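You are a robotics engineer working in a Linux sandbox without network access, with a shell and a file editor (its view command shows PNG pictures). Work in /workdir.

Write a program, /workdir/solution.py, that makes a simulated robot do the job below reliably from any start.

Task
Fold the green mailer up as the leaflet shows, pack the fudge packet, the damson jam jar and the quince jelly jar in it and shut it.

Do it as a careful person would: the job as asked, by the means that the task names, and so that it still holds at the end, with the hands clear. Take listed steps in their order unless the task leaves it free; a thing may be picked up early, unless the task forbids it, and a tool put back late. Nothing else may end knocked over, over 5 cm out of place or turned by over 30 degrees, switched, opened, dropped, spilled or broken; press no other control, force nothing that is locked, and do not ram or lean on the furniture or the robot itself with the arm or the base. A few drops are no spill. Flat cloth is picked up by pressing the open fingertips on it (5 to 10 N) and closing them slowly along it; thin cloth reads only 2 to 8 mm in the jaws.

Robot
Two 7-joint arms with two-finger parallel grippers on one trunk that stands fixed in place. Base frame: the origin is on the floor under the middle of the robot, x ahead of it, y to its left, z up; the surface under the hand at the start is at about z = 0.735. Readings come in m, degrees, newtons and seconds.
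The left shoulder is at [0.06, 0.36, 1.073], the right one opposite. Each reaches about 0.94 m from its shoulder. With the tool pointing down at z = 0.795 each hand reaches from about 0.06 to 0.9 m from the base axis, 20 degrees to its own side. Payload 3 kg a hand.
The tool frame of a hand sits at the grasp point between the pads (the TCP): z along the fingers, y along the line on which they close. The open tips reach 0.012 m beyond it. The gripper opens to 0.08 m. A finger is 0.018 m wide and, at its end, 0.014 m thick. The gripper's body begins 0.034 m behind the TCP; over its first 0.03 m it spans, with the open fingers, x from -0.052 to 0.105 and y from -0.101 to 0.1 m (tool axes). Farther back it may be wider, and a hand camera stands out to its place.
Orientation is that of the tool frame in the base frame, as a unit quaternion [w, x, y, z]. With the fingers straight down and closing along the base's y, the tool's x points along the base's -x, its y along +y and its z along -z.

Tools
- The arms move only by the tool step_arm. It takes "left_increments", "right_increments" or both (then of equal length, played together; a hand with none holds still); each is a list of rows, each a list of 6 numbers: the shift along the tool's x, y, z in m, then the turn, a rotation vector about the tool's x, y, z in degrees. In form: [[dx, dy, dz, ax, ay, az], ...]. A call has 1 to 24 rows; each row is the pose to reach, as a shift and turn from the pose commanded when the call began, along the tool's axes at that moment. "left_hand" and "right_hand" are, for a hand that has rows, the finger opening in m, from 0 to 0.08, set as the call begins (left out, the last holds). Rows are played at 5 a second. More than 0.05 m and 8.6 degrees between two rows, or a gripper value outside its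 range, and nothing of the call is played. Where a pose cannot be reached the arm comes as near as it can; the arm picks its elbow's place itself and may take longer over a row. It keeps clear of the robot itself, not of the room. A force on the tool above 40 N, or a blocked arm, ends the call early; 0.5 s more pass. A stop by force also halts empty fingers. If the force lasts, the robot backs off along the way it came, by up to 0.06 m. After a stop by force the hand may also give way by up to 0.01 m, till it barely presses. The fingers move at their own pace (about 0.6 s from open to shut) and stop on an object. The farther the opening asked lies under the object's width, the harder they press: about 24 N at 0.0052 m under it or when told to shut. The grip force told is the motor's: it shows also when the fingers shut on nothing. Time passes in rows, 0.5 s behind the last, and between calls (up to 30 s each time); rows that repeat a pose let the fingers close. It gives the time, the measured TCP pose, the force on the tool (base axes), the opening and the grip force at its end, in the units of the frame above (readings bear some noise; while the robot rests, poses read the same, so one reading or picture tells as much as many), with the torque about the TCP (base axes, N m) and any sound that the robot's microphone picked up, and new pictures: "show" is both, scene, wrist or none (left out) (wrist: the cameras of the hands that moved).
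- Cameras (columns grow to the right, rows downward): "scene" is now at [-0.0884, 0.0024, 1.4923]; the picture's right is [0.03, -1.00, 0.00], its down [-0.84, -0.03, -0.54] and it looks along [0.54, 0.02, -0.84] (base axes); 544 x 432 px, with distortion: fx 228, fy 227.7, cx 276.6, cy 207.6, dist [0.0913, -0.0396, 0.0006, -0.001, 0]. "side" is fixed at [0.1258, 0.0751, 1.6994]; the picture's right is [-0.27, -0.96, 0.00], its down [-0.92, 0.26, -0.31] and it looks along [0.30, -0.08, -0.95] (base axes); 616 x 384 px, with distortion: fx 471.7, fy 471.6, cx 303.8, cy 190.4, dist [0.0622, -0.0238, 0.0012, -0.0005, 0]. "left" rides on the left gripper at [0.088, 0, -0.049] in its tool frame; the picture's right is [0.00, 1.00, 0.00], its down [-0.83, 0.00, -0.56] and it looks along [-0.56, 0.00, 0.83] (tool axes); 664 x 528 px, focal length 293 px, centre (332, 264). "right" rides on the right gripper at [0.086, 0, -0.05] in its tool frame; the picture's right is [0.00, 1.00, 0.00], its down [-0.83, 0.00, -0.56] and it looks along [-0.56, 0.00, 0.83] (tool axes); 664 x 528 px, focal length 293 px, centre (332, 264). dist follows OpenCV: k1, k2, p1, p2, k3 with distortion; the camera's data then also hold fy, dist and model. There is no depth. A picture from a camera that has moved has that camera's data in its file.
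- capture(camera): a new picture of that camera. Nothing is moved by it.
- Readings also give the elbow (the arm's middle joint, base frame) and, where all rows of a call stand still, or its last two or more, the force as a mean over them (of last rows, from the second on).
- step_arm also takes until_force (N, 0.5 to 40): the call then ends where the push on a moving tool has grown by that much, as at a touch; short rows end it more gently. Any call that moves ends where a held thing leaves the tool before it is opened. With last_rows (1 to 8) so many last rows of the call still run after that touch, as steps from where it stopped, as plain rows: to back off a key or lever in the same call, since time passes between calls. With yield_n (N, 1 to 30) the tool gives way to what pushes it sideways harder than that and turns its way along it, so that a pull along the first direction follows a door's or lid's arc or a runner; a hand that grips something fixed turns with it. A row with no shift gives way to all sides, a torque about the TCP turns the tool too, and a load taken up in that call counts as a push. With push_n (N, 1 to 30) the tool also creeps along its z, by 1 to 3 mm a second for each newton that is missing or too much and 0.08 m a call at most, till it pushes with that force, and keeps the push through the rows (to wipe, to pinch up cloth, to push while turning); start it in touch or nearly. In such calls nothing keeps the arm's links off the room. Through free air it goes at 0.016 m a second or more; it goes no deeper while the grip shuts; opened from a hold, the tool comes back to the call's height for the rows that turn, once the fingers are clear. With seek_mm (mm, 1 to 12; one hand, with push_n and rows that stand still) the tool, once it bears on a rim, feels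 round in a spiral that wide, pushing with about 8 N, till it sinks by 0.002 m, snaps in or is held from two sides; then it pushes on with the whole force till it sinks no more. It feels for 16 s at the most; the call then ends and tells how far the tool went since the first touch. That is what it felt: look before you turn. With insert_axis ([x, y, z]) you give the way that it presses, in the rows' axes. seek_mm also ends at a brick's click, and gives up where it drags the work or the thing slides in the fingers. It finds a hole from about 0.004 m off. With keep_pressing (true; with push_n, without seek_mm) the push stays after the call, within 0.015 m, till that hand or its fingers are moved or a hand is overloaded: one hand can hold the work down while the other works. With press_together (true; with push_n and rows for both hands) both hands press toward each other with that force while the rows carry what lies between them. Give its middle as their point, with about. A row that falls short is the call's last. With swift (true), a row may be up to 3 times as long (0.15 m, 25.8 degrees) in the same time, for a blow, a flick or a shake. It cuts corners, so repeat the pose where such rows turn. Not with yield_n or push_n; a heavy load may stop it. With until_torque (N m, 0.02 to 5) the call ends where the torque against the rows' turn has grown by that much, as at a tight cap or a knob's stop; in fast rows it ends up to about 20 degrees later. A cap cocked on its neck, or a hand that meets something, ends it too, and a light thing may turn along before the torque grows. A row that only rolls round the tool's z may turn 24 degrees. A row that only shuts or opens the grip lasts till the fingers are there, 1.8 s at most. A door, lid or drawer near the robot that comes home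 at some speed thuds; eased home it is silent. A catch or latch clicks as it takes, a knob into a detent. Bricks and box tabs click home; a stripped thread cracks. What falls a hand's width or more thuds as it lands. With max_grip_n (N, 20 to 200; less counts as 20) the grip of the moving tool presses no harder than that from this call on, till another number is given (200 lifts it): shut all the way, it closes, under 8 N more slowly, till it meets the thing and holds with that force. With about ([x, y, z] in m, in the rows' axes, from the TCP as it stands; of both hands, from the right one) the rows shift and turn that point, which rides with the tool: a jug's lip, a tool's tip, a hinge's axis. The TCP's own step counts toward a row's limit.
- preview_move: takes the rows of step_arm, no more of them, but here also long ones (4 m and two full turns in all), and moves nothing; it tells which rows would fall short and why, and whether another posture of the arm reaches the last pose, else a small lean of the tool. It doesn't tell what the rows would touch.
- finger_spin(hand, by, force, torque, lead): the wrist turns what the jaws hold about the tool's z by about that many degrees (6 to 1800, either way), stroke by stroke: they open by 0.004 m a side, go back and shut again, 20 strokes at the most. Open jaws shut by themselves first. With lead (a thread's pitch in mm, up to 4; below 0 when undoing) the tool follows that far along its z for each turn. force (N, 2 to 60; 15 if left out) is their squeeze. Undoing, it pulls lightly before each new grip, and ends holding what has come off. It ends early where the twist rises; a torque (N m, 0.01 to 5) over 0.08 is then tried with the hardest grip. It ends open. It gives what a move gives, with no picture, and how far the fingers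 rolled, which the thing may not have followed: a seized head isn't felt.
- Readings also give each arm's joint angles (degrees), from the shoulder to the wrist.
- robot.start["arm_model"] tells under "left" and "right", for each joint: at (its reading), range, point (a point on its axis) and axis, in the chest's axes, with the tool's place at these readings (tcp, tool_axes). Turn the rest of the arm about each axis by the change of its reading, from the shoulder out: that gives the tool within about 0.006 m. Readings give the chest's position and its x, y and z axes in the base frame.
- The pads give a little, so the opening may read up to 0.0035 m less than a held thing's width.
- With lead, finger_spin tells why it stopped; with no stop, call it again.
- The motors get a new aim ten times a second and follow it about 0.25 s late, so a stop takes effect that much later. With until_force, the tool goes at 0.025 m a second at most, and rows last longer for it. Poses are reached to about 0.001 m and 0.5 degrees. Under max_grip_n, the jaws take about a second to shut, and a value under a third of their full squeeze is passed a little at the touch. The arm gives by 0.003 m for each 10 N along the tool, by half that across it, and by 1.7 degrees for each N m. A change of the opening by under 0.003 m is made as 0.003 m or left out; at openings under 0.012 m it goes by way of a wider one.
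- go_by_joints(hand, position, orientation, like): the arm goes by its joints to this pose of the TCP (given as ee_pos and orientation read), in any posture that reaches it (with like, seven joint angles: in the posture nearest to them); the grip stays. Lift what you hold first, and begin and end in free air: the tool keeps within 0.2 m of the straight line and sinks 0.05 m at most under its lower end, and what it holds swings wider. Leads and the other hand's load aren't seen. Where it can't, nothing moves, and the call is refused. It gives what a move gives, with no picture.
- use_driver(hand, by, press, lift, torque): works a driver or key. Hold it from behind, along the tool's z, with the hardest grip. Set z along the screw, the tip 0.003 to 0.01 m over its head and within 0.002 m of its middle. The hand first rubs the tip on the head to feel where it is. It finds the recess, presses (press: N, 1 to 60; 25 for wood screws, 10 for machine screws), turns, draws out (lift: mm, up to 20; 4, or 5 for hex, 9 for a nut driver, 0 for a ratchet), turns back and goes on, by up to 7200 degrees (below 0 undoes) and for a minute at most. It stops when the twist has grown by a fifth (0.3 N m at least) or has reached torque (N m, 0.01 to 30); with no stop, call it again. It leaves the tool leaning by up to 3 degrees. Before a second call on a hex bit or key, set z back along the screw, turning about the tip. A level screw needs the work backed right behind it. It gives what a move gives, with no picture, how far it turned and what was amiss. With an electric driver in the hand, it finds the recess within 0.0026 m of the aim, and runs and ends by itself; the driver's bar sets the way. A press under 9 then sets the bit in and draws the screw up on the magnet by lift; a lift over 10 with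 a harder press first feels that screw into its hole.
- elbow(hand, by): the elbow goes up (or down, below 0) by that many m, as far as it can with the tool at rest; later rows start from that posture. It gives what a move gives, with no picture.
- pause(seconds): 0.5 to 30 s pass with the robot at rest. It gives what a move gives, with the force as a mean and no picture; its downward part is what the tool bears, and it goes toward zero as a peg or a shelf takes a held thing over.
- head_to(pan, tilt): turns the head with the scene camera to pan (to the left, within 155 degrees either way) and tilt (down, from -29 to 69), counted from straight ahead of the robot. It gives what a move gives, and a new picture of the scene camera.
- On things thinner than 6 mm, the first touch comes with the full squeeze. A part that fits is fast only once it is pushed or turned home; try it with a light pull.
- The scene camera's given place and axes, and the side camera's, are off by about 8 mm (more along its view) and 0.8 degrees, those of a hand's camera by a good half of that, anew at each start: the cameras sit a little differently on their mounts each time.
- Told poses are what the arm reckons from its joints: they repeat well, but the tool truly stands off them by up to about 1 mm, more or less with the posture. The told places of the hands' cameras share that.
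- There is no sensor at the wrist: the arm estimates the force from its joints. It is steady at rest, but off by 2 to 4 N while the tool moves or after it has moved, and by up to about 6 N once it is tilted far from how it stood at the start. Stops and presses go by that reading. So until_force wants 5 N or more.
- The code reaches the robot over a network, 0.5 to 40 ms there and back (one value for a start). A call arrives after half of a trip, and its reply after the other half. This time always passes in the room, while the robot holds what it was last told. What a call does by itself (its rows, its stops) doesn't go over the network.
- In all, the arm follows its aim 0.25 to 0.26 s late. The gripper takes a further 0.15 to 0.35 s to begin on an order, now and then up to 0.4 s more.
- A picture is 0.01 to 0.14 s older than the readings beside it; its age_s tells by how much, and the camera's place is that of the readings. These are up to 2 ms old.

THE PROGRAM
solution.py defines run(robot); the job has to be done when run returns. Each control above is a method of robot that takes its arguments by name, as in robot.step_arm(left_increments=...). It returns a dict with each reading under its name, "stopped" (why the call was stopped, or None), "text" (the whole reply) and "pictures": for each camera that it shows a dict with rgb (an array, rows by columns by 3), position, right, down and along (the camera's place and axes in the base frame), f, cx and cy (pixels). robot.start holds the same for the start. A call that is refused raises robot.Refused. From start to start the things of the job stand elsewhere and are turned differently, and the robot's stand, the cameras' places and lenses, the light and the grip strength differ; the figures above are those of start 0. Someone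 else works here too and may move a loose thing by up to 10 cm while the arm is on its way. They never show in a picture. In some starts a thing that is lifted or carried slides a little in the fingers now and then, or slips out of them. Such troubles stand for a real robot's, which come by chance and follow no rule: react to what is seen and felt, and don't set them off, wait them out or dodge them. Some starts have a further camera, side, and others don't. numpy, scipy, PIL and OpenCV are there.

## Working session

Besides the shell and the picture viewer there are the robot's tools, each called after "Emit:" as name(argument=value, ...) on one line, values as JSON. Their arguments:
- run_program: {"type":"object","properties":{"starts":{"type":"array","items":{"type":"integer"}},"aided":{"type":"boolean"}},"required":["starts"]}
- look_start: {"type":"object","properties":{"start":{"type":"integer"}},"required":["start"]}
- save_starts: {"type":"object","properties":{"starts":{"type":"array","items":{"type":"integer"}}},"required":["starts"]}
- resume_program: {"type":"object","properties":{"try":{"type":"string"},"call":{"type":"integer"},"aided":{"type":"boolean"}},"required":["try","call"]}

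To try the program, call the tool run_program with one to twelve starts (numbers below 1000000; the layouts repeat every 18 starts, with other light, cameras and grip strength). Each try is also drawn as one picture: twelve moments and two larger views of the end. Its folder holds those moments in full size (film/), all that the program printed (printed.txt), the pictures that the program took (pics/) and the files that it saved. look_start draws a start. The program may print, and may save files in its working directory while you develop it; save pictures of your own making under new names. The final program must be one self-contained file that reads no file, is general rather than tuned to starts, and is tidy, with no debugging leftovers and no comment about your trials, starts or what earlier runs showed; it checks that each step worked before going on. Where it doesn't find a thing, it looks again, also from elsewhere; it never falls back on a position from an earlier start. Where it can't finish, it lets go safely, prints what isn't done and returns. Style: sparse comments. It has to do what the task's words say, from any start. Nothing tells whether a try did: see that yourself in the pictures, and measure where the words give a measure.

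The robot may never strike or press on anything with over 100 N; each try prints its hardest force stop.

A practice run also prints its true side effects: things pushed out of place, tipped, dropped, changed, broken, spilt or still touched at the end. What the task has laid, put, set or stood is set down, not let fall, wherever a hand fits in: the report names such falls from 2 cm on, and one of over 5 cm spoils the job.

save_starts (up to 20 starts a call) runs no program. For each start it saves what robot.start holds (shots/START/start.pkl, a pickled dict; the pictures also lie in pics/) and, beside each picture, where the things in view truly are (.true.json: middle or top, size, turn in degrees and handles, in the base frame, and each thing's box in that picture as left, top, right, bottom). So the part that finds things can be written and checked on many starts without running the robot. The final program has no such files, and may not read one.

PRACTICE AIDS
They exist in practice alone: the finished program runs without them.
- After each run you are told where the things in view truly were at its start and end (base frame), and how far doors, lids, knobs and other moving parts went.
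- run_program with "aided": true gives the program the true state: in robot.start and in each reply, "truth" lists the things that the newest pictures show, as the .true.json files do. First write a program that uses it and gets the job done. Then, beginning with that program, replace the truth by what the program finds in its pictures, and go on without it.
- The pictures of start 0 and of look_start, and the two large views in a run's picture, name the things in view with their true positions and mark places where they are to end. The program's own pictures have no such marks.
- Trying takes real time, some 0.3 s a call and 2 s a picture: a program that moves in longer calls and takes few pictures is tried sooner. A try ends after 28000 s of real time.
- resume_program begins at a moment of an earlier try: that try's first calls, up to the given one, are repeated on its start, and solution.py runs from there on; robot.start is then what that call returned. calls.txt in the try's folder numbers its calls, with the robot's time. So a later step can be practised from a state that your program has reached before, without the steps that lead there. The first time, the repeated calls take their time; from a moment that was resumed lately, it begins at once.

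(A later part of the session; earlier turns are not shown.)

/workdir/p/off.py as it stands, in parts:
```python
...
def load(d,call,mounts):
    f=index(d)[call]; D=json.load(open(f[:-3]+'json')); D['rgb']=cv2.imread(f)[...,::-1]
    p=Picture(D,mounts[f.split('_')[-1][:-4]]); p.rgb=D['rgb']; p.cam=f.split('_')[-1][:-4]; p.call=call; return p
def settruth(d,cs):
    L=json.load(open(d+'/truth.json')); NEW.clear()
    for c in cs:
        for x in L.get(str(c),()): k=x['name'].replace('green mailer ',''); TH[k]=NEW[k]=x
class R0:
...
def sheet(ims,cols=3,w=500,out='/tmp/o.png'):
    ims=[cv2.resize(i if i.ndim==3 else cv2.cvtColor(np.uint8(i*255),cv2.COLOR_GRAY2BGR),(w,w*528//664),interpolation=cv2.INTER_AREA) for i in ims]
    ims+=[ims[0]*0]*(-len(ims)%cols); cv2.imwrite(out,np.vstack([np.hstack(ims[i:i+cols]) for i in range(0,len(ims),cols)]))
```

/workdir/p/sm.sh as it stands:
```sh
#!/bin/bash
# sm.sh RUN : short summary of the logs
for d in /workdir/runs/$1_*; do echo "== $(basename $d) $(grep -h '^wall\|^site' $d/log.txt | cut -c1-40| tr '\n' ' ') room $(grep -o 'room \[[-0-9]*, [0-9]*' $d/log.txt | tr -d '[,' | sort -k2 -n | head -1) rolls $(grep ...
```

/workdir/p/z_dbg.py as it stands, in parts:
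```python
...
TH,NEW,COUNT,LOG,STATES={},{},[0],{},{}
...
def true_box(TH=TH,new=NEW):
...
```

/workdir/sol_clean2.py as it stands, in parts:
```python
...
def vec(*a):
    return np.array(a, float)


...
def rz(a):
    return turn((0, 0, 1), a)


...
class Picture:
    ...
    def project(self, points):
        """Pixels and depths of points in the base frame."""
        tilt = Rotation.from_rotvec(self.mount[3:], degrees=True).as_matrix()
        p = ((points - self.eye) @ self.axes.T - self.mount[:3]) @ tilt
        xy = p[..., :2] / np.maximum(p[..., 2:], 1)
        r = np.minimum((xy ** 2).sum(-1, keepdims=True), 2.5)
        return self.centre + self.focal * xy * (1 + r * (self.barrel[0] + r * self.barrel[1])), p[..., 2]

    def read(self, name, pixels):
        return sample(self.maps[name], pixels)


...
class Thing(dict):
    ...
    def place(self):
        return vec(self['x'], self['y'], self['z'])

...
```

```bash
cd /workdir; p/sm.sh 170; for d in runs/170_*; do echo "== $d"; grep -h " palm \| raised \| square " $d/log.txt | cut -c1-110; grep -h "^down" $d/log.txt | tail -1;  grep -h "items" $d/log.txt | sed -n '3p;$p'; done
```

```text
== 170_start36 wall -630.0 site 426.28736069456363 [470.  10.]  room room 107 435 rolls 6 shuts 2 minq see 0.84
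missed r p=[-324 -107  65] F=[2 2 2] o=80 q=[ -20  31  24 120 -14  52 -166]
pressed -8.571990890187209
== 170_start54 wall -625.0 site 426.28736069456363 [470.  10.]  room room 99 443 rolls 4 shuts 2 minq see 0.83
missed r p=[-322 -108  34] F=[-2 0 1] o=80 q=[ -18  35  22 119 -16  49 -165]
missed r p=[-321 -108  29] F=[-1 0 0] o=80 q=[ -18  36  22 118 -16  49 -165]
pressed -8.671990890187232
== 170_start59 wall -510.0 site 450.28736069456363 [470.  10.]  room room -16 453 rolls 12 shuts 2 minq see 0.81
  MSG 42 stopped in row 7 (right hand): the force on the tool passed its limit at 40 N (the readings are from after the stop); the commanded pose is now the measured one
missed r p=[ 321 -270  15] F=[-1 2 1] o=80 q=[-15 18 23 161 75 27  7]
pressed -9.171990890187118
== 170_start60 wall -650.0 site 480 [470.  10.]  room room 122 461 rolls 7 shuts 2 minq see 0.79
  MSG 413 stopped in row 8 (left hand): the held thing left the tool; the commanded pose is now the measured one
down False l p=[365 17 88] F=[ 0 -1 -1] o=25 q=[ -33  18  28 138  -2  47 -159]
  MSG 439 stopped in row 4 (left hand): the held thing left the tool; the commanded pose is now the measured one
down False l p=[ 33 -24 87] F=[0 0 1] o=32 q=[ 10  34  25 112  -3  56 -148]
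  MSG 527 stopped in row 14 (right hand): the force on the tool passed its limit at 47 N (the readings are from after the stop); the commanded pose is now the measured on
  MSG 529 stopped in row 6 (right hand): the force on the tool passed its limit at 44 N (the readings are from after the stop); the commanded pose is now the measured one
FAILED 530 Trouble('the arm met something') ['shut:1387', 'tuck:1357', 'go:224', 'move:218']
== 170_start67 wall -605.0 site 447.0 [470.  10.]  room room 77 452 rolls 11 shuts 2 minq see 0.83
pressed -9.171990890187118
== 170_start73 wall -625.0 site 431.0 [470.  10.]  room room 101 417 rolls 7 shuts 2 minq see 0.85
pressed -9.171990890187118
== 170_start74 wall -635.0 site 480 [470.  10.]  room room 107 450 rolls 13 shuts 2 minq see 0.84
pressed -9.071990890187095
== 170_start75 wall -545.0 site 480 [470.  10.]  room room 21 476 rolls 15 shuts 2 minq see 0.83
missed l p=[542 412 54] F=[-2 0 7] o=80 q=[-26 29 19 126 -16 46  6]
  MSG 394 stopped in row 6 (right hand): the held thing left the tool; the commanded pose is now the measured one
pressed -8.971990890187186
== 170_start76 wall -580.0 site 480 [470.  10.]  room room 60 424 rolls 6 shuts 2 minq see 0.81
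  POSTURE [ 27.  -1.   0. 153.  30.  36.  22.]
pressed -8.571990890187209
== 170_start79 wall -560.0 site 480 [470.  10.]  room room 36 415 rolls 3 shuts 2 minq see 0.86
pressed -8.471990890187186
== runs/170_start36
244 palm g=0.1 op63.6 [-86.  -8.  47.] [ 0.  2. 14.] [-0.66 -0.84  0.11]
259 raised front=87 back=91 outL=87 topL=62 |-2,0,0.3 
261 square g=28.5 op8.8 [-88.  -7.  46.] [ 1. -0. 10.] [-0.21  0.19 -0.38]
down True l p=[ 36 -13 44] F=[0 1 0] o=48 q=[ 10  37  23 116  -1  48 -142]
   items fud[-41.7  -0.9  12. ]t0 dam[ 31.9 -15.1  23. ]t0 qui[ 0.6 16.8 23. ]t0
   items fud[-42.2  -1.5  12. ]t0 dam[ 32.  -16.3  23. ]t0 qui[ 0.6 16.6 23. ]t0
== runs/170_start54
245 palm g=0.2 op64.5 [-86. -10.  46.] [-2.  3. 15.] [-0.7  -1.44  0.24]
260 raised front=88 back=90? lid=6 outL=87 topL=63 |-1,-0,0.3 
262 square g=27.0 op9.0 [-87.  -9.  45.] [-2.  1. 11.] [-0.29 -0.14 -0.13]
down True l p=[ 36 -13 44] F=[-1 -1 -2] o=48 q=[ 10  37  24 115  -1  48 -142]
   items fud[-42.4   2.4  12. ]t0 dam[ 32.1 -11.3  23. ]t0 qui[-0.8 17.7 23. ]t0
   items fud[-43.    1.4  12. ]t0 dam[ 31.7 -14.5  23. ]t0 qui[-0.7 17.2 23. ]t0
== runs/170_start59
264 palm g=0.2 op63.6 [-87. -10.  46.] [ 0.  2. 14.] [-0.93 -0.66  0.37]
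279 raised front=88 back=91? lid=6 outL=88 topL=60 |-1,1,0.1 
281 square g=37.2 op8.9 [-89.  -9.  45.] [-2. -2.  8.] [-0.26  0.19 -0.25]
down True l p=[ 37 -12 45] F=[ 0 -1 2] o=48 q=[  9  36  24 117  -1  47 -142]
   items fud[-41.2   5.6  12. ]t0 dam[ 33.4 -13.4  23. ]t0 qui[ 1.5 18.8 23. ]t0
   items fud[-41.7   4.9  12. ]t0 dam[ 33.9 -15.   23. ]t0 qui[ 1.9 18.1 23. ]t0
== runs/170_start60
256 palm g=0.1 op64.0 [-88.  -9.  47.] [ 2.  2. 11.] [-0.36 -0.67  0.18]
271 raised front=86 back=90? lid=7 outL=87 topL=63 |-1,1,0.0 
273 square g=30.9 op8.8 [-89.  -9.  46.] [-1. -1.  7.] [-0.03  0.23 -0.46]
down False l p=[ 33 -24 87] F=[0 0 1] o=32 q=[ 10  34  25 112  -3  56 -148]
   items fud[-41.4  -0.   12. ]t0 dam[396.2  21.5  20. ]t0 qui[-0.4 17.6 23. ]t0
   items fud[-41.2  -0.5  12. ]t0 dam[ 33.5 -26.8  23. ]t0 qui[-0.7 17.3 23. ]t0
== runs/170_start67
261 palm g=0.5 op63.8 [-87.  -9.  46.] [ 1.  3. 14.] [-0.91 -1.17  0.18]
276 raised front=87 back=92? lid=6 outL=87 topL=62 |-1,0,0.5 
278 square g=38.2 op8.7 [-89.  -8.  45.] [-1.  2.  9.] [-0.24 -0.01 -0.28]
down True l p=[ 38 -13 45] F=[-1 -3 -2] o=48 q=[  9  36  24 117  0  46 -140]
   items fud[-44.    0.5  12. ]t0 dam[-1.4 16.1 23. ]t0 qui[ 31.5 -14.1  23. ]t0
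   items fud[-44.1   0.2  12. ]t0 dam[-2.1 15.2 23. ]t0 qui[ 30.9 -16.9  23. ]t0
== runs/170_start73
232 palm g=0.4 op64.2 [-86.  -9.  46.] [-2.  3. 14.] [-0.55 -1.19  0.11]
247 raised front=87 back=91 outL=87 topL=61 |-2,1,0.2 
249 square g=35.1 op8.9 [-88.  -9.  45.] [-1. -1. 11.] [ 0.1  -0.06 -0.46]
down True l p=[ 38 -13 44] F=[ 0 -2 -2] o=49 q=[  9  38  24 114  -2  49 -142]
   items fud[-42.2  -0.5  12. ]t0 dam[ 32.8 -15.4  23. ]t0 qui[-1.1 16.8 23. ]t0
   items fud[-42.4   0.6  12. ]t0 dam[ 32.6 -16.   23. ]t0 qui[-0.8 16.8 23. ]t0
== runs/170_start74
258 palm g=0.8 op64.4 [-87.  -8.  46.] [ 1. -0. 14.] [-0.43 -0.84  0.33]
273 raised front=87 back=91 outL=87 topL=67 |-1,0,0.6 
275 square g=42.8 op8.9 [-89.  -8.  46.] [-2. -0. 10.] [ 0.25  0.13 -0.23]
down True l p=[ 37 -13 44] F=[1 1 2] o=48 q=[  9  37  24 116  -1  47 -140]
   items fud[-44.    3.4  12. ]t0 dam[-2.2 16.8 23. ]t0 qui[ 32.1 -13.8  23. ]t0
   items fud[-44.6   3.7  12. ]t0 dam[-2.2 16.9 23. ]t0 qui[ 31.5 -15.4  23. ]t0
== runs/170_start75
281 palm g=0.2 op64.4 [-87.  -9.  46.] [-2.  1. 15.] [-0.27 -0.97  0.1 ]
296 raised front=87 back=90? lid=6 outL=87 topL=63 |0,1,0.2 t1
298 square g=39.8 op8.7 [-89.  -9.  45.] [-0. -2. 10.] [-0.01  0.16 -0.45]
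down True l p=[ 37 -13 43] F=[0 2 0] o=49 q=[ 11  37  23 114  0  48 -143]
   items fud[-42.6  -0.9  12. ]t0 dam[-1.6 16.6 23. ]t0 qui[ 32.1 -10.3  23. ]t0
   items fud[-43.3  -1.1  12. ]t0 dam[-2.4 16.8 23. ]t0 qui[ 31.8 -10.6  23. ]t0
== runs/170_start76
246 palm g=0.1 op64.3 [-86.  -9.  45.] [-0.  3. 17.] [-0.61 -1.49  0.02]
261 raised front=87 back=91? lid=5 outL=87 topL=62 |-0,-0,0.2 
263 square g=30.9 op8.9 [-87.  -8.  44.] [-2.  0. 10.] [ 0.15  0.22 -0.49]
down True l p=[ 38 -13 44] F=[ 0 -2 -2] o=48 q=[ 10  37  23 116  -1  48 -143]
   items fud[-41.5   0.8  12. ]t0 dam[ 32.  -11.3  23. ]t0 qui[-0.2 19.4 23. ]t0
   items fud[-41.8  -0.2  12. ]t0 dam[ 32.7 -13.6  23. ]t0 qui[-0.4 19.6 23. ]t0
== runs/170_start79
240 palm g=0.2 op63.7 [-87.  -8.  47.] [-2.  0. 15.] [-0.48 -0.99  0.16]
255 raised front=87 back=90? lid=6 outL=87 topL=62 |0,1,-0.1 
257 square g=22.0 op9.1 [-89.  -8.  45.] [ 0. -1.  7.] [ 0.01  0.24 -0.41]
down True l p=[ 37 -12 44] F=[ 1 -1 -1] o=48 q=[ 10  37  23 115  -1  48 -142]
   items fud[-43.  -1.  12.]t0 dam[ 32.6 -13.5  23. ]t0 qui[-0.8 18.  23. ]t0
   items fud[-42.7  -0.8  12. ]t0 dam[ 33.  -14.9  23. ]t0 qui[-0.2 18.2 23. ]t0
```

```bash
cd /workdir; cat p/off.py; sed -n 112,202p p/v_eye.py; grep -h "^down False\|^lost" runs/1[3-7]*/log.txt | cut -c1-60; grep -n " in back\|^down\|items" runs/170_start60/log.txt | cut -c1-120; ls runs/170_start60/pics | grep png | tail -42 | tr '\n' ' '
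```

```text
for _f in 'a_base v_eye w_look x_item b_flat c_side d_pack e_shut y_main z_dbg'.split(): exec(open(f'/workdir/p/{_f}.py').read())
import glob,time,os,sys
def rundir(n,s='*'): return glob.glob(f'/workdir/runs/{n:03d}_start{s}')[0]
def index(d):
    fs=sorted(glob.glob(d+'/pics/*.png'),key=lambda f:int(os.path.basename(f).split('_')[0])); cs=calls(d)
    return dict(zip(cs,fs[len(fs)-len(cs):]))
def calls(d): return sorted(map(int,json.load(open(d+'/truth.json'))))
def load(d,call,mounts):
    f=index(d)[call]; D=json.load(open(f[:-3]+'json')); D['rgb']=cv2.imread(f)[...,::-1]
    p=Picture(D,mounts[f.split('_')[-1][:-4]]); p.rgb=D['rgb']; p.cam=f.split('_')[-1][:-4]; p.call=call; return p
def settruth(d,cs):
    L=json.load(open(d+'/truth.json')); NEW.clear()
    for c in cs:
        for x in L.get(str(c),()): k=x['name'].replace('green mailer ',''); TH[k]=NEW[k]=x
class R0:
    def __init__(s,d=None,stage=None):
        s.mounts={c:np.zeros(6) for c in CAMERAS}; s.box,*s.items=things()
        if stage:
            S=json.load(open(d+'/states.json'))[stage]
            for k,v in S['mounts'].items(): s.mounts[k][:]=v
            for t,v in zip((s.box,*s.items),S['things']): t.update(v)
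def draw(p,*ts,up=1,reach=3):
    im=cv2.resize(np.ascontiguousarray(p.rgb[...,::-1]),None,fx=up,fy=up,interpolation=cv2.INTER_CUBIC)
    for t in ts:
        S=t.solids(); mix,n=outline(p,t)
        for u in p.project(mix@np.vstack(S))[0]: cv2.circle(im,tuple(np.int32((u+.5)*up)),1,(0,0,255),-1)
        _,mix,n,g,_,_=edges(p,t,reach); u=p.project(mix@np.vstack(S))[0]
        for u in u+n*(g-(u*n).sum(1))[:,None]: cv2.circle(im,tuple(np.int32((u+.5)*up)),1,(0,255,255),-1)
    return im
def sheet(ims,cols=3,w=500,out='/tmp/o.png'):
    ims=[cv2.resize(i if i.ndim==3 else cv2.cvtColor(np.uint8(i*255),cv2.COLOR_GRAY2BGR),(w,w*528//664),interpolation=cv2.INTER_AREA) for i in ims]
    ims+=[ims[0]*0]*(-len(ims)%cols); cv2.imwrite(out,np.vstack([np.hstack(ims[i:i+cols]) for i in range(0,len(ims),cols)]))
            own = picture.read(thing.colour, pixels)
            seen, known = seen + own, known + np.maximum(own, picture.read('wood', pixels))
        score = seen / np.maximum(known, 1) @ weights
        if score.max() > best:
            best = score.max()
            thing['x'], thing['y'], _ = grid[score.argmax(), 0]
            thing['yaw'] = yaw
    return best


def outline(picture, thing):
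    """Points on the expected silhouette, as blends of the solids' corners, and their outward normals."""
    solids = thing.solids()
    pixels, depth = picture.project(np.vstack(solids))
    mask, blends, normals, first = np.zeros(picture.maps['wood'].shape, np.uint8), [], [], 0
    for solid in solids:
        own, first = np.arange(first, first + len(solid)), first + len(solid)
        if depth[own].min() < 25:
            continue
        n = len(solid) // 2
        face = own[n:] if (picture.eye - solid[0]) @ (solid[n] - solid[0]) > 0 else own[:n]
        # Cut edges of card and shaded sides of the packet look like wood, so only the face turned to the camera counts.
        if thing.solid is None:
            own = face
        hull = own[cv2.convexHull(np.float32(pixels[own]), returnPoints=False)[:, 0]]
        cv2.fillConvexPoly(mask, np.int32(pixels[hull] * 8), 1, shift=3)
        for i, j in zip(hull, np.roll(hull, -1)):
            if thing.period > 1 and not (i in face and j in face):
                continue
            along = pixels[j] - pixels[i]
            n = min(int(np.hypot(*along) / 5 + .6), 60)
            blends += [(i, j, (k + .5) / n) for k in range(n)]
            normals += [vec(along[1], -along[0]) / (np.hypot(*along) + 1e-9)] * n
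    blends, normals = np.reshape(blends, (-1, 3)), np.reshape(normals, (-1, 2))
    mix = np.zeros((len(blends), first))
    for ends, share in (blends[:, 0], 1 - blends[:, 2]), (blends[:, 1], blends[:, 2]):
        mix[np.arange(len(mix)), ends.astype(int)] = share
    free = sample(np.float32(1 - mask), picture.project(mix @ np.vstack(solids))[0] + 2.5 * normals) > .9
    return mix[free], normals[free]


def edges(picture, thing, reach):
    """Where the thing really ends against the table, within that many mm of each point of its outline."""
    solids = thing.solids()
    mix, normals = outline(picture, thing)
    pixels, depth = picture.project(mix @ np.vstack(solids))
    scale = picture.focal[0] / np.maximum(depth, 25)
    limit = np.clip(reach * scale, 2.5, 60)
    steps = np.arange(-int(limit.max(initial=3)) - 3, limit.max(initial=3) + 6)
    rays = pixels[:, None] + steps[:, None] * normals[:, None]
    own, wood = picture.read(thing.edge, rays), picture.read('wood', rays)
    a, b = own[:, 2:-4], own[:, 3:-3]
    offset = steps[2:-4] + (a - .5) / np.maximum(a - b, 1e-3)
    clean = (own[:, :-6] + own[:, 1:-5] > 1.2) & (wood[:, 5:-1] + wood[:, 6:] > 1.2)
    far = np.where((a >= .5) & (b < .5) & clean, abs(offset), np.inf)
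    offset, found = offset[np.arange(len(far)), far.argmin(1)], far.min(1) < limit
    margin = np.maximum(3, 4 * scale)[:, None] * normals
    wrong = ~found & (np.maximum(picture.read('wood', pixels - margin), picture.read(thing.colour, pixels + margin)) > .7)
    return (picture, mix[found], normals[found], (pixels * normals).sum(1)[found] + offset[found],
            np.maximum(.7, .6 * scale[found]), wrong.sum())


def fit(pictures, thing, loose, mounts=(), reaches=(24, 18, 12, 8, 5, 3, 3)):
    """Fits the loose numbers, given with their spreads, to the silhouettes; tells what share of these agrees."""
    free = [(thing, k, thing[k], spread) for k, spread in loose.items()]
    free += [(m, k, 0, spread) for m in mounts for k, spread in enumerate((6, 6, 6, .6, .6, .6))]
    spreads = vec(*[f[3] for f in free])
    for reach in reaches:
        found = [edges(p, thing, reach) for p in pictures]

        def misses():
            corners = np.vstack(thing.solids())
            return np.concatenate([((p.project(mix @ corners)[0] * normals).sum(1) - goal) / noise
                                   for p, mix, normals, goal, noise, _ in found])

        miss, slopes = misses(), []
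        for owner, k, _, _ in free:
            owner[k] += .01
            slopes.append((misses() - miss) / .01)
            owner[k] -= .01
        J, step = np.array(slopes).T, np.zeros(len(free))
        drift = vec(*[owner[k] - prior for owner, k, prior, _ in free])
        for _ in range(5):
            weight = .2 / (1 + ((miss + J @ step) / (reach / 3)) ** 2)
            step = -np.linalg.solve(J.T * weight @ J + np.diag(spreads ** -2), J.T * weight @ miss + drift / spreads ** 2)
        for (owner, k, _, _), d in zip(free, step):
            owner[k] += d
    good = (abs(miss + J @ step) < 2.5).sum()
    return good / (len(miss) + sum(f[5] for f in found) + 8)


down False r p=[-322 -104  53] F=[-1 -1 1] o=37 q=[ -20  32 
down False l p=[365 17 88] F=[ 0 -1 -1] o=25 q=[ -33  18  28
down False l p=[ 33 -24 87] F=[0 0 1] o=32 q=[ 10  34  25 11
50:down True r p=[-35 -2 38] F=[ 2 -1 -1] o=47 q=[ 12  38  24 115  -9  50 -134]
51:375 in back=89? |-0,-2,0.3 
52:   items fud[-36.5   0.3  12. ]t0 dam[472.7  45.4  20. ]t0 qui[481.3 -75.3  20. ]t0
56:down True l p=[ 1 16 44] F=[-1 -1 1] o=49 q=[ 14  37  24 115  -4  49 -144]
57:401 in back=89? |1,-1,-0.1 
58:   items fud[-41.4  -0.   12. ]t0 dam[472.8  45.3  20. ]t0 qui[-0.4 17.6 23. ]t0
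64:down False l p=[365 17 88] F=[ 0 -1 -1] o=25 q=[ -33  18  28 138  -2  47 -159]
65:421 in back=89? |1,-1,-0.1 
66:   items fud[-41.4  -0.   12. ]t0 dam[396.2  21.5  20. ]t0 qui[-0.4 17.6 23. ]t0
73:down False l p=[ 33 -24 87] F=[0 0 1] o=32 q=[ 10  34  25 112  -3  56 -148]
74:447 in back=89? |1,-1,-0.1 
75:   items fud[-41.5  -0.   12. ]t0 dam[ 34.3 -26.3  23. ]t0 qui[-0.5 17.6 23. ]t0
83:   items fud[-41.4  -0.   12. ]t0 dam[ 33.3 -26.4  23. ]t0 qui[-0.8 17.7 23. ]t0
87:   items fud[-41.2  -0.5  12. ]t0 dam[ 33.5 -26.8  23. ]t0 qui[-0.7 17.3 23. ]t0
396_left.png 397_scene.png 407_left.png 408_right.png 409_scene.png 413_left.png 415_left.png 422_right.png 423_scene.png 433_left.png 434_right.png 435_scene.png 439_left.png 441_left.png 453_left.png 454_right.png 455_scene.png 459_left.png 461_left.png 468_right.png 469_scene.png 479_left.png 480_right.png 481_scene.png 482_left.png 483_right.png 484_scene.png 485_left.png 486_right.png 487_scene.png 510_left.png 511_right.png 512_scene.png 537_left.png 538_scene.png 543_left.png 544_right.png 545_scene.png 549_left.png 550_scene.png 560_right.png 561_scene.png 
```

```bash
cd /workdir/p; cat > t9.py <<'EOF'
exec(open('/workdir/p/off.py').read())
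import builtins; P=builtins.print
def inbox(pictures,item,box):
    local=np.stack(np.meshgrid(np.arange(-62,63,2),np.arange(-28,29,2),3),-1).reshape(-1,3)
    places=local@rz(box['yaw']).T+box.place()
    spots=item.solid[len(item.solid)//2:]
    spots=np.vstack([(spots-spots.mean(0))*k+spots.mean(0) for k in (.4,.8,1)])@rz(box['yaw']-90).T
    score=np.mean([p.read(item.colour,p.project(places[:,None]+spots)[0]).mean(1) for p in pictures],0)
    w=np.maximum(0,score-.9*score.max())
    return score.max(),(w@local/max(w.sum(),1e-9))[:2]
ims=[]
for d in sorted(glob.glob('/workdir/runs/170_*')):
    r=R0(d,'crease_wings'); cs=[int(l.split()[0]) for l in open(d+'/log.txt') if ' in back' in l]
    for c in cs:
        ps=[load(d,k,r.mounts) for k in (c-2,c-1)]; settruth(d,(c-2,c-1,c)); pose,f=true_box(); out=''
        for it in r.items:
            q,xy=inbox(ps,it,r.box); x=TH.get(it.name)
            t=(rz(-r.box['yaw'])@(vec(*x['centre'])*1000-r.box.place()))[:2]
            out+=f" | {it.name[:3]} {q:.2f} "+(f"{(xy-t).round()}" if abs(t[0])<80 else 'out')
        P(d[-7:],c,out)
    if d[-2:] in('60','75','79'): ims+=[p.rgb[20:284,166:498,::-1] for p in ps]
sheet(ims,cols=2,w=600)
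EOF
python3 t9.py
```

```text
Traceback (most recent call last):
  File "/workdir/p/t9.py", line 15, in <module>
    ps=[load(d,k,r.mounts) for k in (c-2,c-1)]; settruth(d,(c-2,c-1,c)); pose,f=true_box(); out=''
                                                                                ~~~~~~~~^^
  File "<string>", line 34, in true_box
  File "<string>", line 102, in on
  File "<string>", line 90, in panel
  File "<string>", line 47, in turn
TypeError: 'list' object is not callable
```

View /tmp/o.png

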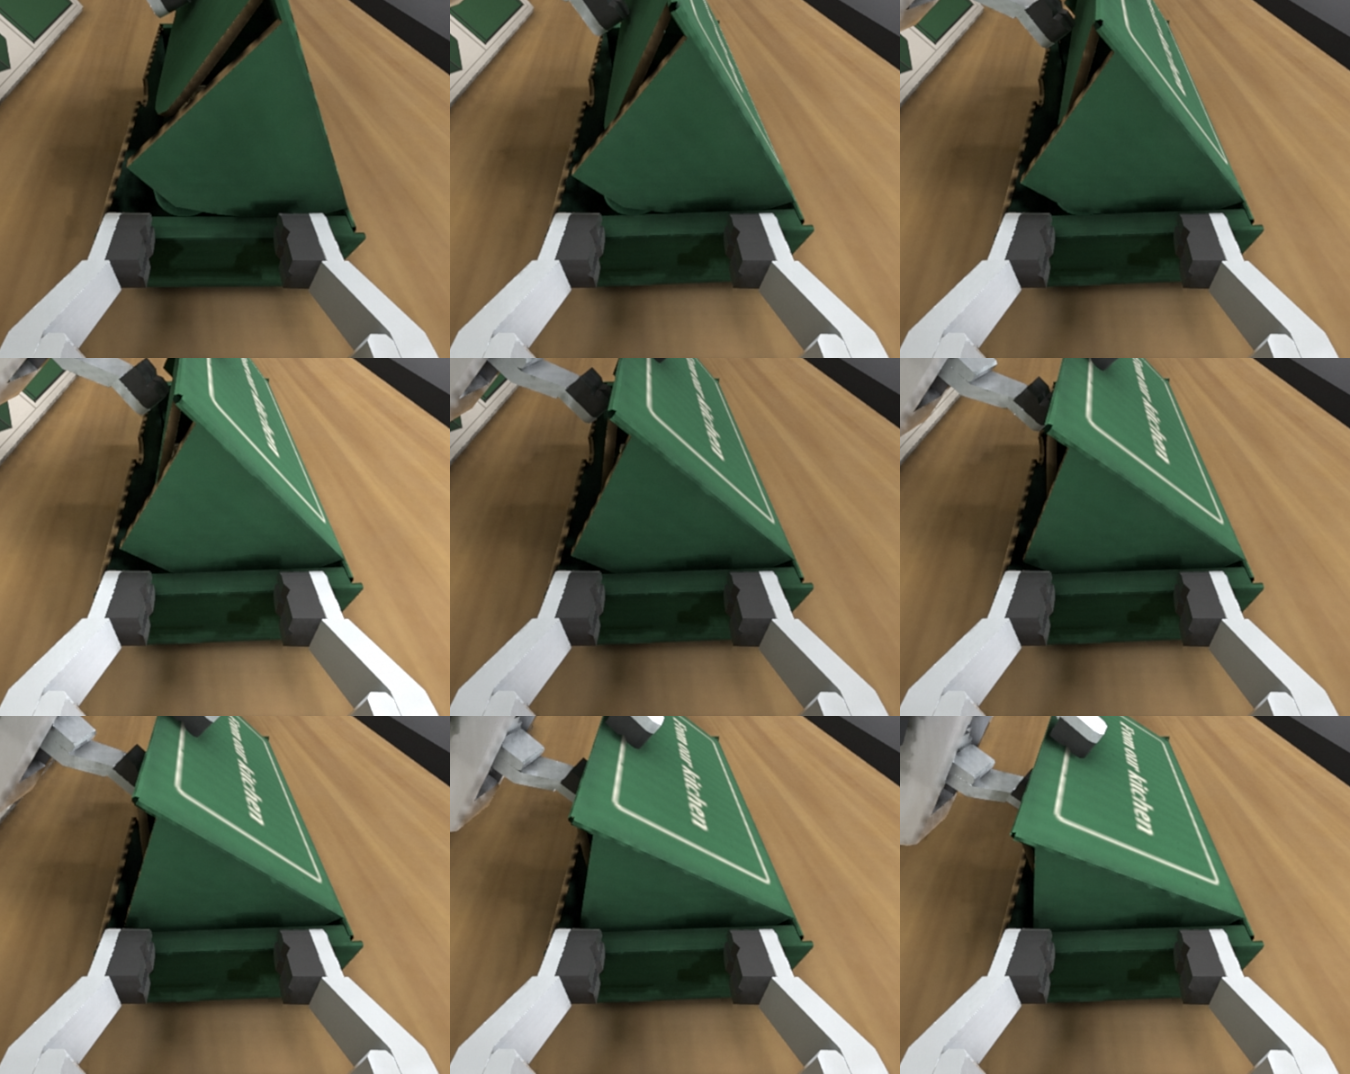

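```bash
cd /workdir/p; sed -i 's/; cs=\[int/; marks=[int/; s/for c in cs:/for c in marks:/' t9.py; python3 t9.py
```

```text
start36 372  | fud 0.01 [-8. -3.] | dam 0.00 out | qui 0.00 out
start36 398  | fud 0.08 [ 63. -13.] | dam 0.00 out | qui 0.43 [-1.  1.]
start36 424  | fud 0.09 [ 68. -10.] | dam 0.70 [0. 1.] | qui 0.45 [-5. -1.]
start54 380  | fud 0.02 [60. 26.] | dam 0.00 out | qui 0.00 out
start54 406  | fud 0.05 [ 77. -16.] | dam 0.00 out | qui 0.63 [-2. -0.]
start54 432  | fud 0.04 [77.  4.] | dam 0.76 [-1.  0.] | qui 0.65 [-3. -2.]
start59 390  | fud 0.00 [  7. -15.] | dam 0.00 out | qui 0.00 out
start59 416  | fud 0.02 [68. 18.] | dam 0.00 out | qui 0.61 [-2. -2.]
start59 442  | fud 0.02 [ 34. -24.] | dam 0.67 [-2.  2.] | qui 0.66 [-4. -4.]
start60 375  | fud 0.22 [  2. -12.] | dam 0.00 out | qui 0.00 out
start60 401  | fud 0.13 [-2.  9.] | dam 0.00 out | qui 0.53 [-0. -2.]
start60 421  | fud 0.14 [-2. 10.] | dam 0.00 out | qui 0.51 [-1. -2.]
start60 447  | fud 0.13 [-2.  8.] | dam 0.59 [-0.  3.] | qui 0.53 [-0. -2.]
start67 389  | fud 0.14 [-2. -1.] | dam 0.00 out | qui 0.00 out
start67 415  | fud 0.04 [-4. 15.] | dam 0.61 [ 1. -2.] | qui 0.00 out
start67 441  | fud 0.09 [58. 25.] | dam 0.63 [ 0. -2.] | qui 0.57 [ 1. -2.]
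start73 354  | fud 0.01 [67. 24.] | dam 0.00 out | qui 0.00 out
start73 380  | fud 0.06 [ 63. -22.] | dam 0.00 out | qui 0.46 [ 0. -1.]
start73 406  | fud 0.06 [49. -3.] | dam 0.62 [-0.  1.] | qui 0.50 [ 1. -1.]
start74 387  | fud 0.12 [  2. -14.] | dam 0.00 out | qui 0.00 out
start74 413  | fud 0.03 [-6.  8.] | dam 0.69 [ 2. -1.] | qui 0.00 out
start74 439  | fud 0.11 [64. 12.] | dam 0.69 [ 1. -1.] | qui 0.57 [1. 3.]
start75 413  | fud 0.10 [25. 24.] | dam 0.00 out | qui 0.00 out
start75 439  | fud 0.04 [-6.  8.] | dam 0.64 [ 0. -2.] | qui 0.00 out
start75 465  | fud 0.11 [68. 17.] | dam 0.64 [-1. -0.] | qui 0.49 [-0. -1.]
start76 361  | fud 0.10 [-13.  25.] | dam 0.00 out | qui 0.00 out
start76 387  | fud 0.05 [-8. 26.] | dam 0.00 out | qui 0.62 [ 1. -2.]
start76 413  | fud 0.03 [45. -8.] | dam 0.63 [ 1. -2.] | qui 0.68 [-1. -4.]
start79 352  | fud 0.31 [-0. -3.] | dam 0.00 out | qui 0.00 out
start79 378  | fud 0.16 [-1.  7.] | dam 0.00 out | qui 0.50 [ 2. -2.]
start79 404  | fud 0.14 [ 2. 10.] | dam 0.77 [ 1. -2.] | qui 0.56 [-2. -4.]
```

View /tmp/o.png

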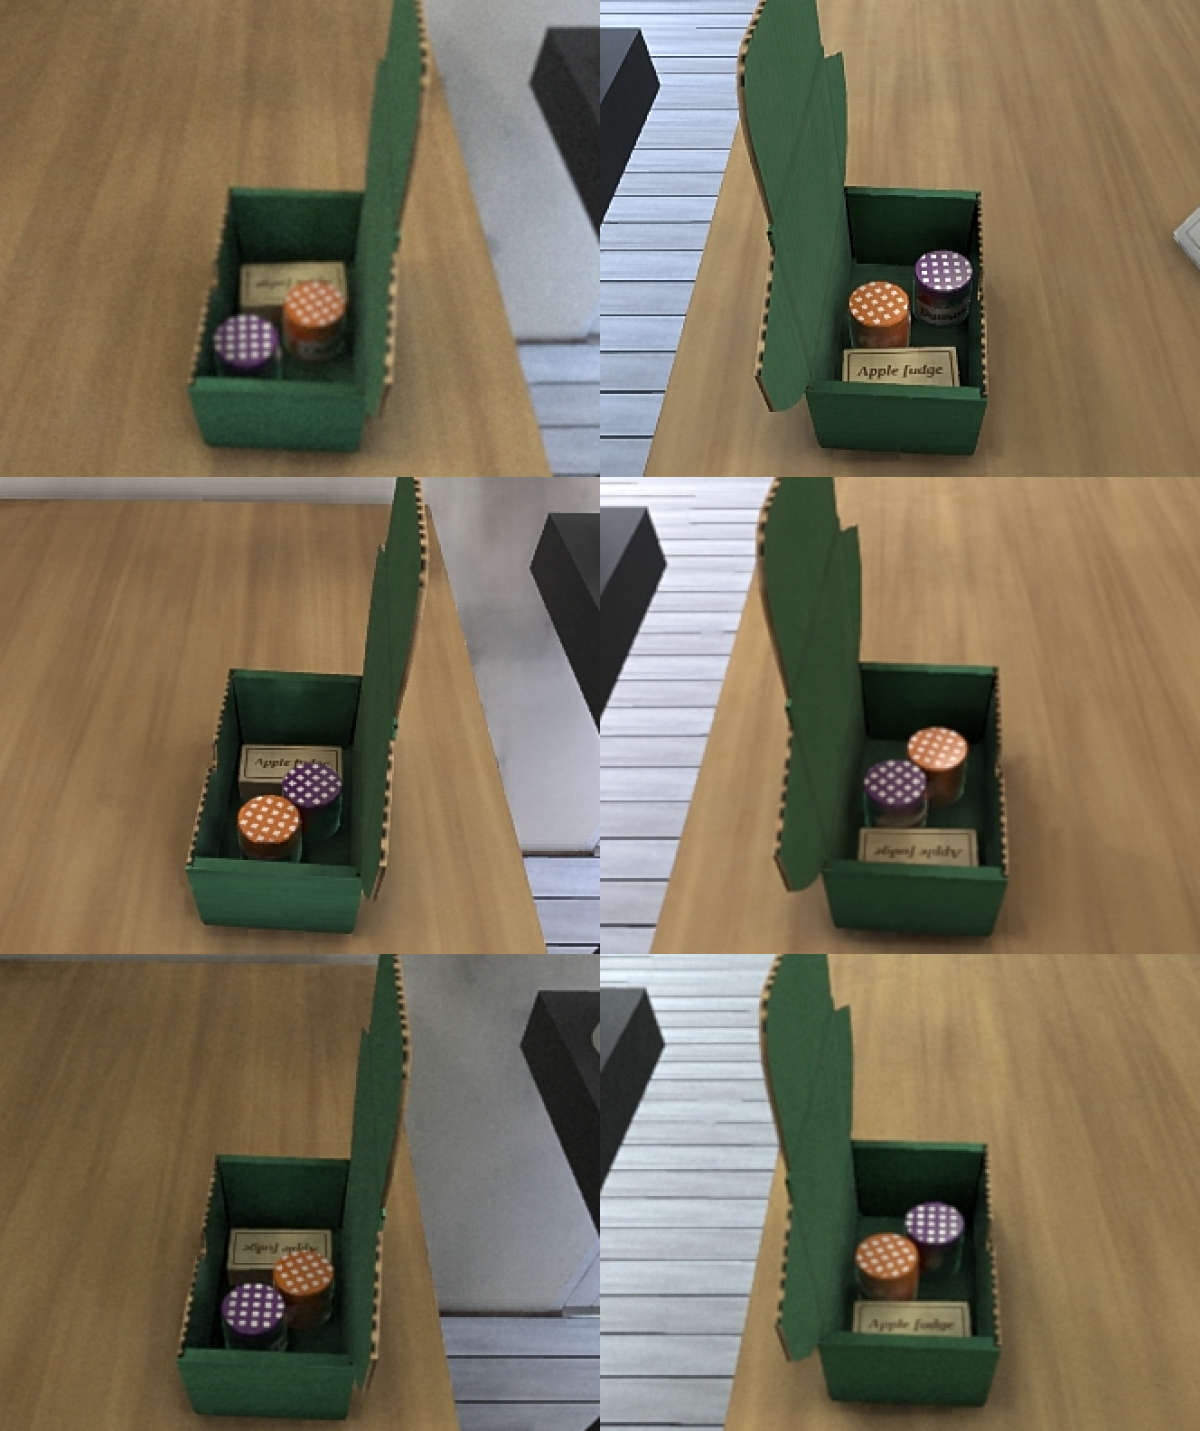

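```bash
cd /workdir; for d in runs/170_* runs/165_* runs/159_* runs/155_*; do echo "$(basename $d) L $(sed -n '/ lock_left /,/ lock_right /p' $d/log.txt | grep -c ' roll[0-9]') R $(sed -n '/ lock_right /,/ pack /p' $d/log.txt | grep -c ' roll[0-9]') $(grep -h ' square' $d/log.txt | grep -o 'g=.*' | cut -c1-34)"; done; sed -n '/ lock_left /,/ pack /p' runs/170_start75/log.txt | cut -c1-100
```

```text
170_start36 L 4 R 2 g=28.5 op8.8 [-88.  -7.  46.] [ 1.
170_start54 L 4 R 0 g=27.0 op9.0 [-87.  -9.  45.] [-2.
170_start59 L 10 R 2 g=37.2 op8.9 [-89.  -9.  45.] [-2.
170_start60 L 5 R 2 g=30.9 op8.8 [-89.  -9.  46.] [-1.
170_start67 L 9 R 2 g=38.2 op8.7 [-89.  -8.  45.] [-1.
170_start73 L 5 R 2 g=35.1 op8.9 [-88.  -9.  45.] [-1.
170_start74 L 11 R 2 g=42.8 op8.9 [-89.  -8.  46.] [-2.
170_start75 L 12 R 3 g=39.8 op8.7 [-89.  -9.  45.] [-0.
170_start76 L 4 R 2 g=30.9 op8.9 [-87.  -8.  44.] [-2.
170_start79 L 3 R 0 g=22.0 op9.1 [-89.  -8.  45.] [ 0.
165_start36 L 21 R 0 g=28.7 op9.5 [-88. -10.  42.] [ 1.
165_start59 L 4 R 2 g=37.1 op8.9 [-90.  -8.  42.] [-2.
165_start60 L 4 R 2 g=30.7 op8.8 [-89.  -8.  42.] [-1.
165_start77 L 4 R 2 g=37.1 op8.9 [-88.  -8.  42.] [-3.
159_start36 L 4 R 1 g=29.2 op8.8 [-89.  -8.  42.] [-2.
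159_start38 L 8 R 0 g=22.5 op9.1 [-88.  -9.  42.] [-1.
159_start41 L 4 R 1 g=30.3 op9.0 [-88.  -8.  42.] [ 1.
155_start27 L 0 R 0 g=27.5 op9.0 [-88.  -9.  42.] [-3.
155_start28 L 0 R 0 g=30.2 op9.1 [-88.  -8.  42.] [-0.
155_start30 L 0 R 0 g=24.1 op9.2 [-88.  -7.  42.] [-3.
155_start31 L 0 R 0 g=40.1 op8.8 [-87.  -7.  42.] [-1.
155_start33 L 0 R 0 g=36.2 op8.8 [-89.  -8.  43.] [-2.
155_start34 L 0 R 0 g=35.8 op8.8 [-89.  -7.  42.] [-2.
155_start35 L 0 R 0 g=40.9 op8.9 [-88.  -9.  42.] [ 0.
155_start43 L 0 R 0 g=38.6 op8.9 [-89.  -9.  42.] [-2.
@ 264 lock_left t=531 room [58, 262]
281 palm g=0.2 op64.4 [-87.  -9.  46.] [-2.  1. 15.] [-0.27 -0.97  0.1 ]
296 raised front=87 back=90? lid=6 outL=87 topL=63 |0,1,0.2 t1
296 lid g=0.3 op64.4 [-87. -11.  46.] [ 1. -3. 13.] [-0.18 -0.7  -0.1 ]
297 shut g=40.1 op13.4 [-87. -10.  46.] [ 1. -2. 13.] [-0.22 -0.85  0.1 ]
298 square g=39.8 op8.7 [-89.  -9.  45.] [-0. -2. 10.] [-0.01  0.16 -0.45]
303 roll3 g=40.1 op9.0 [-89. -10.  42.] [-2. -0. 22.] [ 0.25 -0.22 -0.18]
306 roll6 g=40.5 op9.8 [-88. -11.  42.] [-5.  1. 28.] [-1.19 -0.55 -0.12]
307 roll9 g=40.1 op10.9 [-88. -11.  41.] [-3. -1. 27.] [-0.78 -0.8  -0.04]
308 roll12 g=40.3 op11.8 [-87. -11.  40.] [-3. -1. 25.] [-1.02 -0.53  0.13]
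310 roll14 g=39.6 op12.6 [-86. -11.  40.] [-2.  0. 26.] [-0.72 -0.66 -0.03]
312 roll7 g=40.4 op10.4 [-87. -12.  41.] [-0. -0. 27.] [-0.72 -0.27 -0.24]
313 roll0 g=40.2 op9.0 [-88. -13.  42.] [-4. -0. 30.] [-0.88  0.1  -0.38]
316 roll3 g=39.7 op9.2 [-88. -13.  42.] [-4. -3. 26.] [-0.91 -0.34 -0.3 ]
318 roll6 g=39.9 op10.1 [-87. -12.  41.] [-4. -1. 27.] [-0.9  -0.43 -0.21]
319 roll9 g=40.0 op10.9 [-87. -12.  40.] [ 0. -3. 25.] [-0.82 -0.52  0.16]
322 roll12 g=39.8 op11.8 [-86. -12.  40.] [-2. -2. 26.] [-0.78 -0.63 -0.08]
324 roll14 g=39.5 CLICK op12.6 [-86. -12.  39.] [-1.  0. 28.] [-0.86 -0.65  0.08]
335 seat g=0.1 op23.8 [-86. -16.  39.] [-0.  3. 28.] [-0.77  0.48 -0.08]
342 see 0.88 at 476,9,86 err -1.8,0.4,-0.2 front=88? back=90? lid=6?(-3) fearL=89 bearL=89 outL=90 t
@ 342 lock_right t=657 room [59, 265]
352 hooked g=1.0 op64.1 [86. -5. 45.] [-3.  2.  3.] [-0.2  -0.34 -0.07]
353 shut g=40.3 op9.5 [87. -6. 47.] [-0.  3.  8.] [ 0.03  0.39 -0.31]
359 roll3 g=39.6 op9.2 [87. -7. 44.] [ 4.  7. 19.] [-0.49  0.42 -0.27]
361 roll6 g=39.9 op10.1 [87. -7. 41.] [ 4.  7. 20.] [-0.49  0.53 -0.25]
364 roll9 g=40.2 CLICK op11.2 [86. -8. 39.] [ 5.  6. 25.] [-1.05  0.89 -0.32]
377 seat g=0.0 op24.1 [84. -9. 38.] [ 2.  9. 27.] [-0.98 -0.25  0.07]
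384 see 0.83 at 478,5,85 err -0.8,0.0,-0.3 front=89? back=90? lid=6?(-3) fearL=89 bearL=89 outL=90 t
@ 384 pack t=730 room [60, 370]
```

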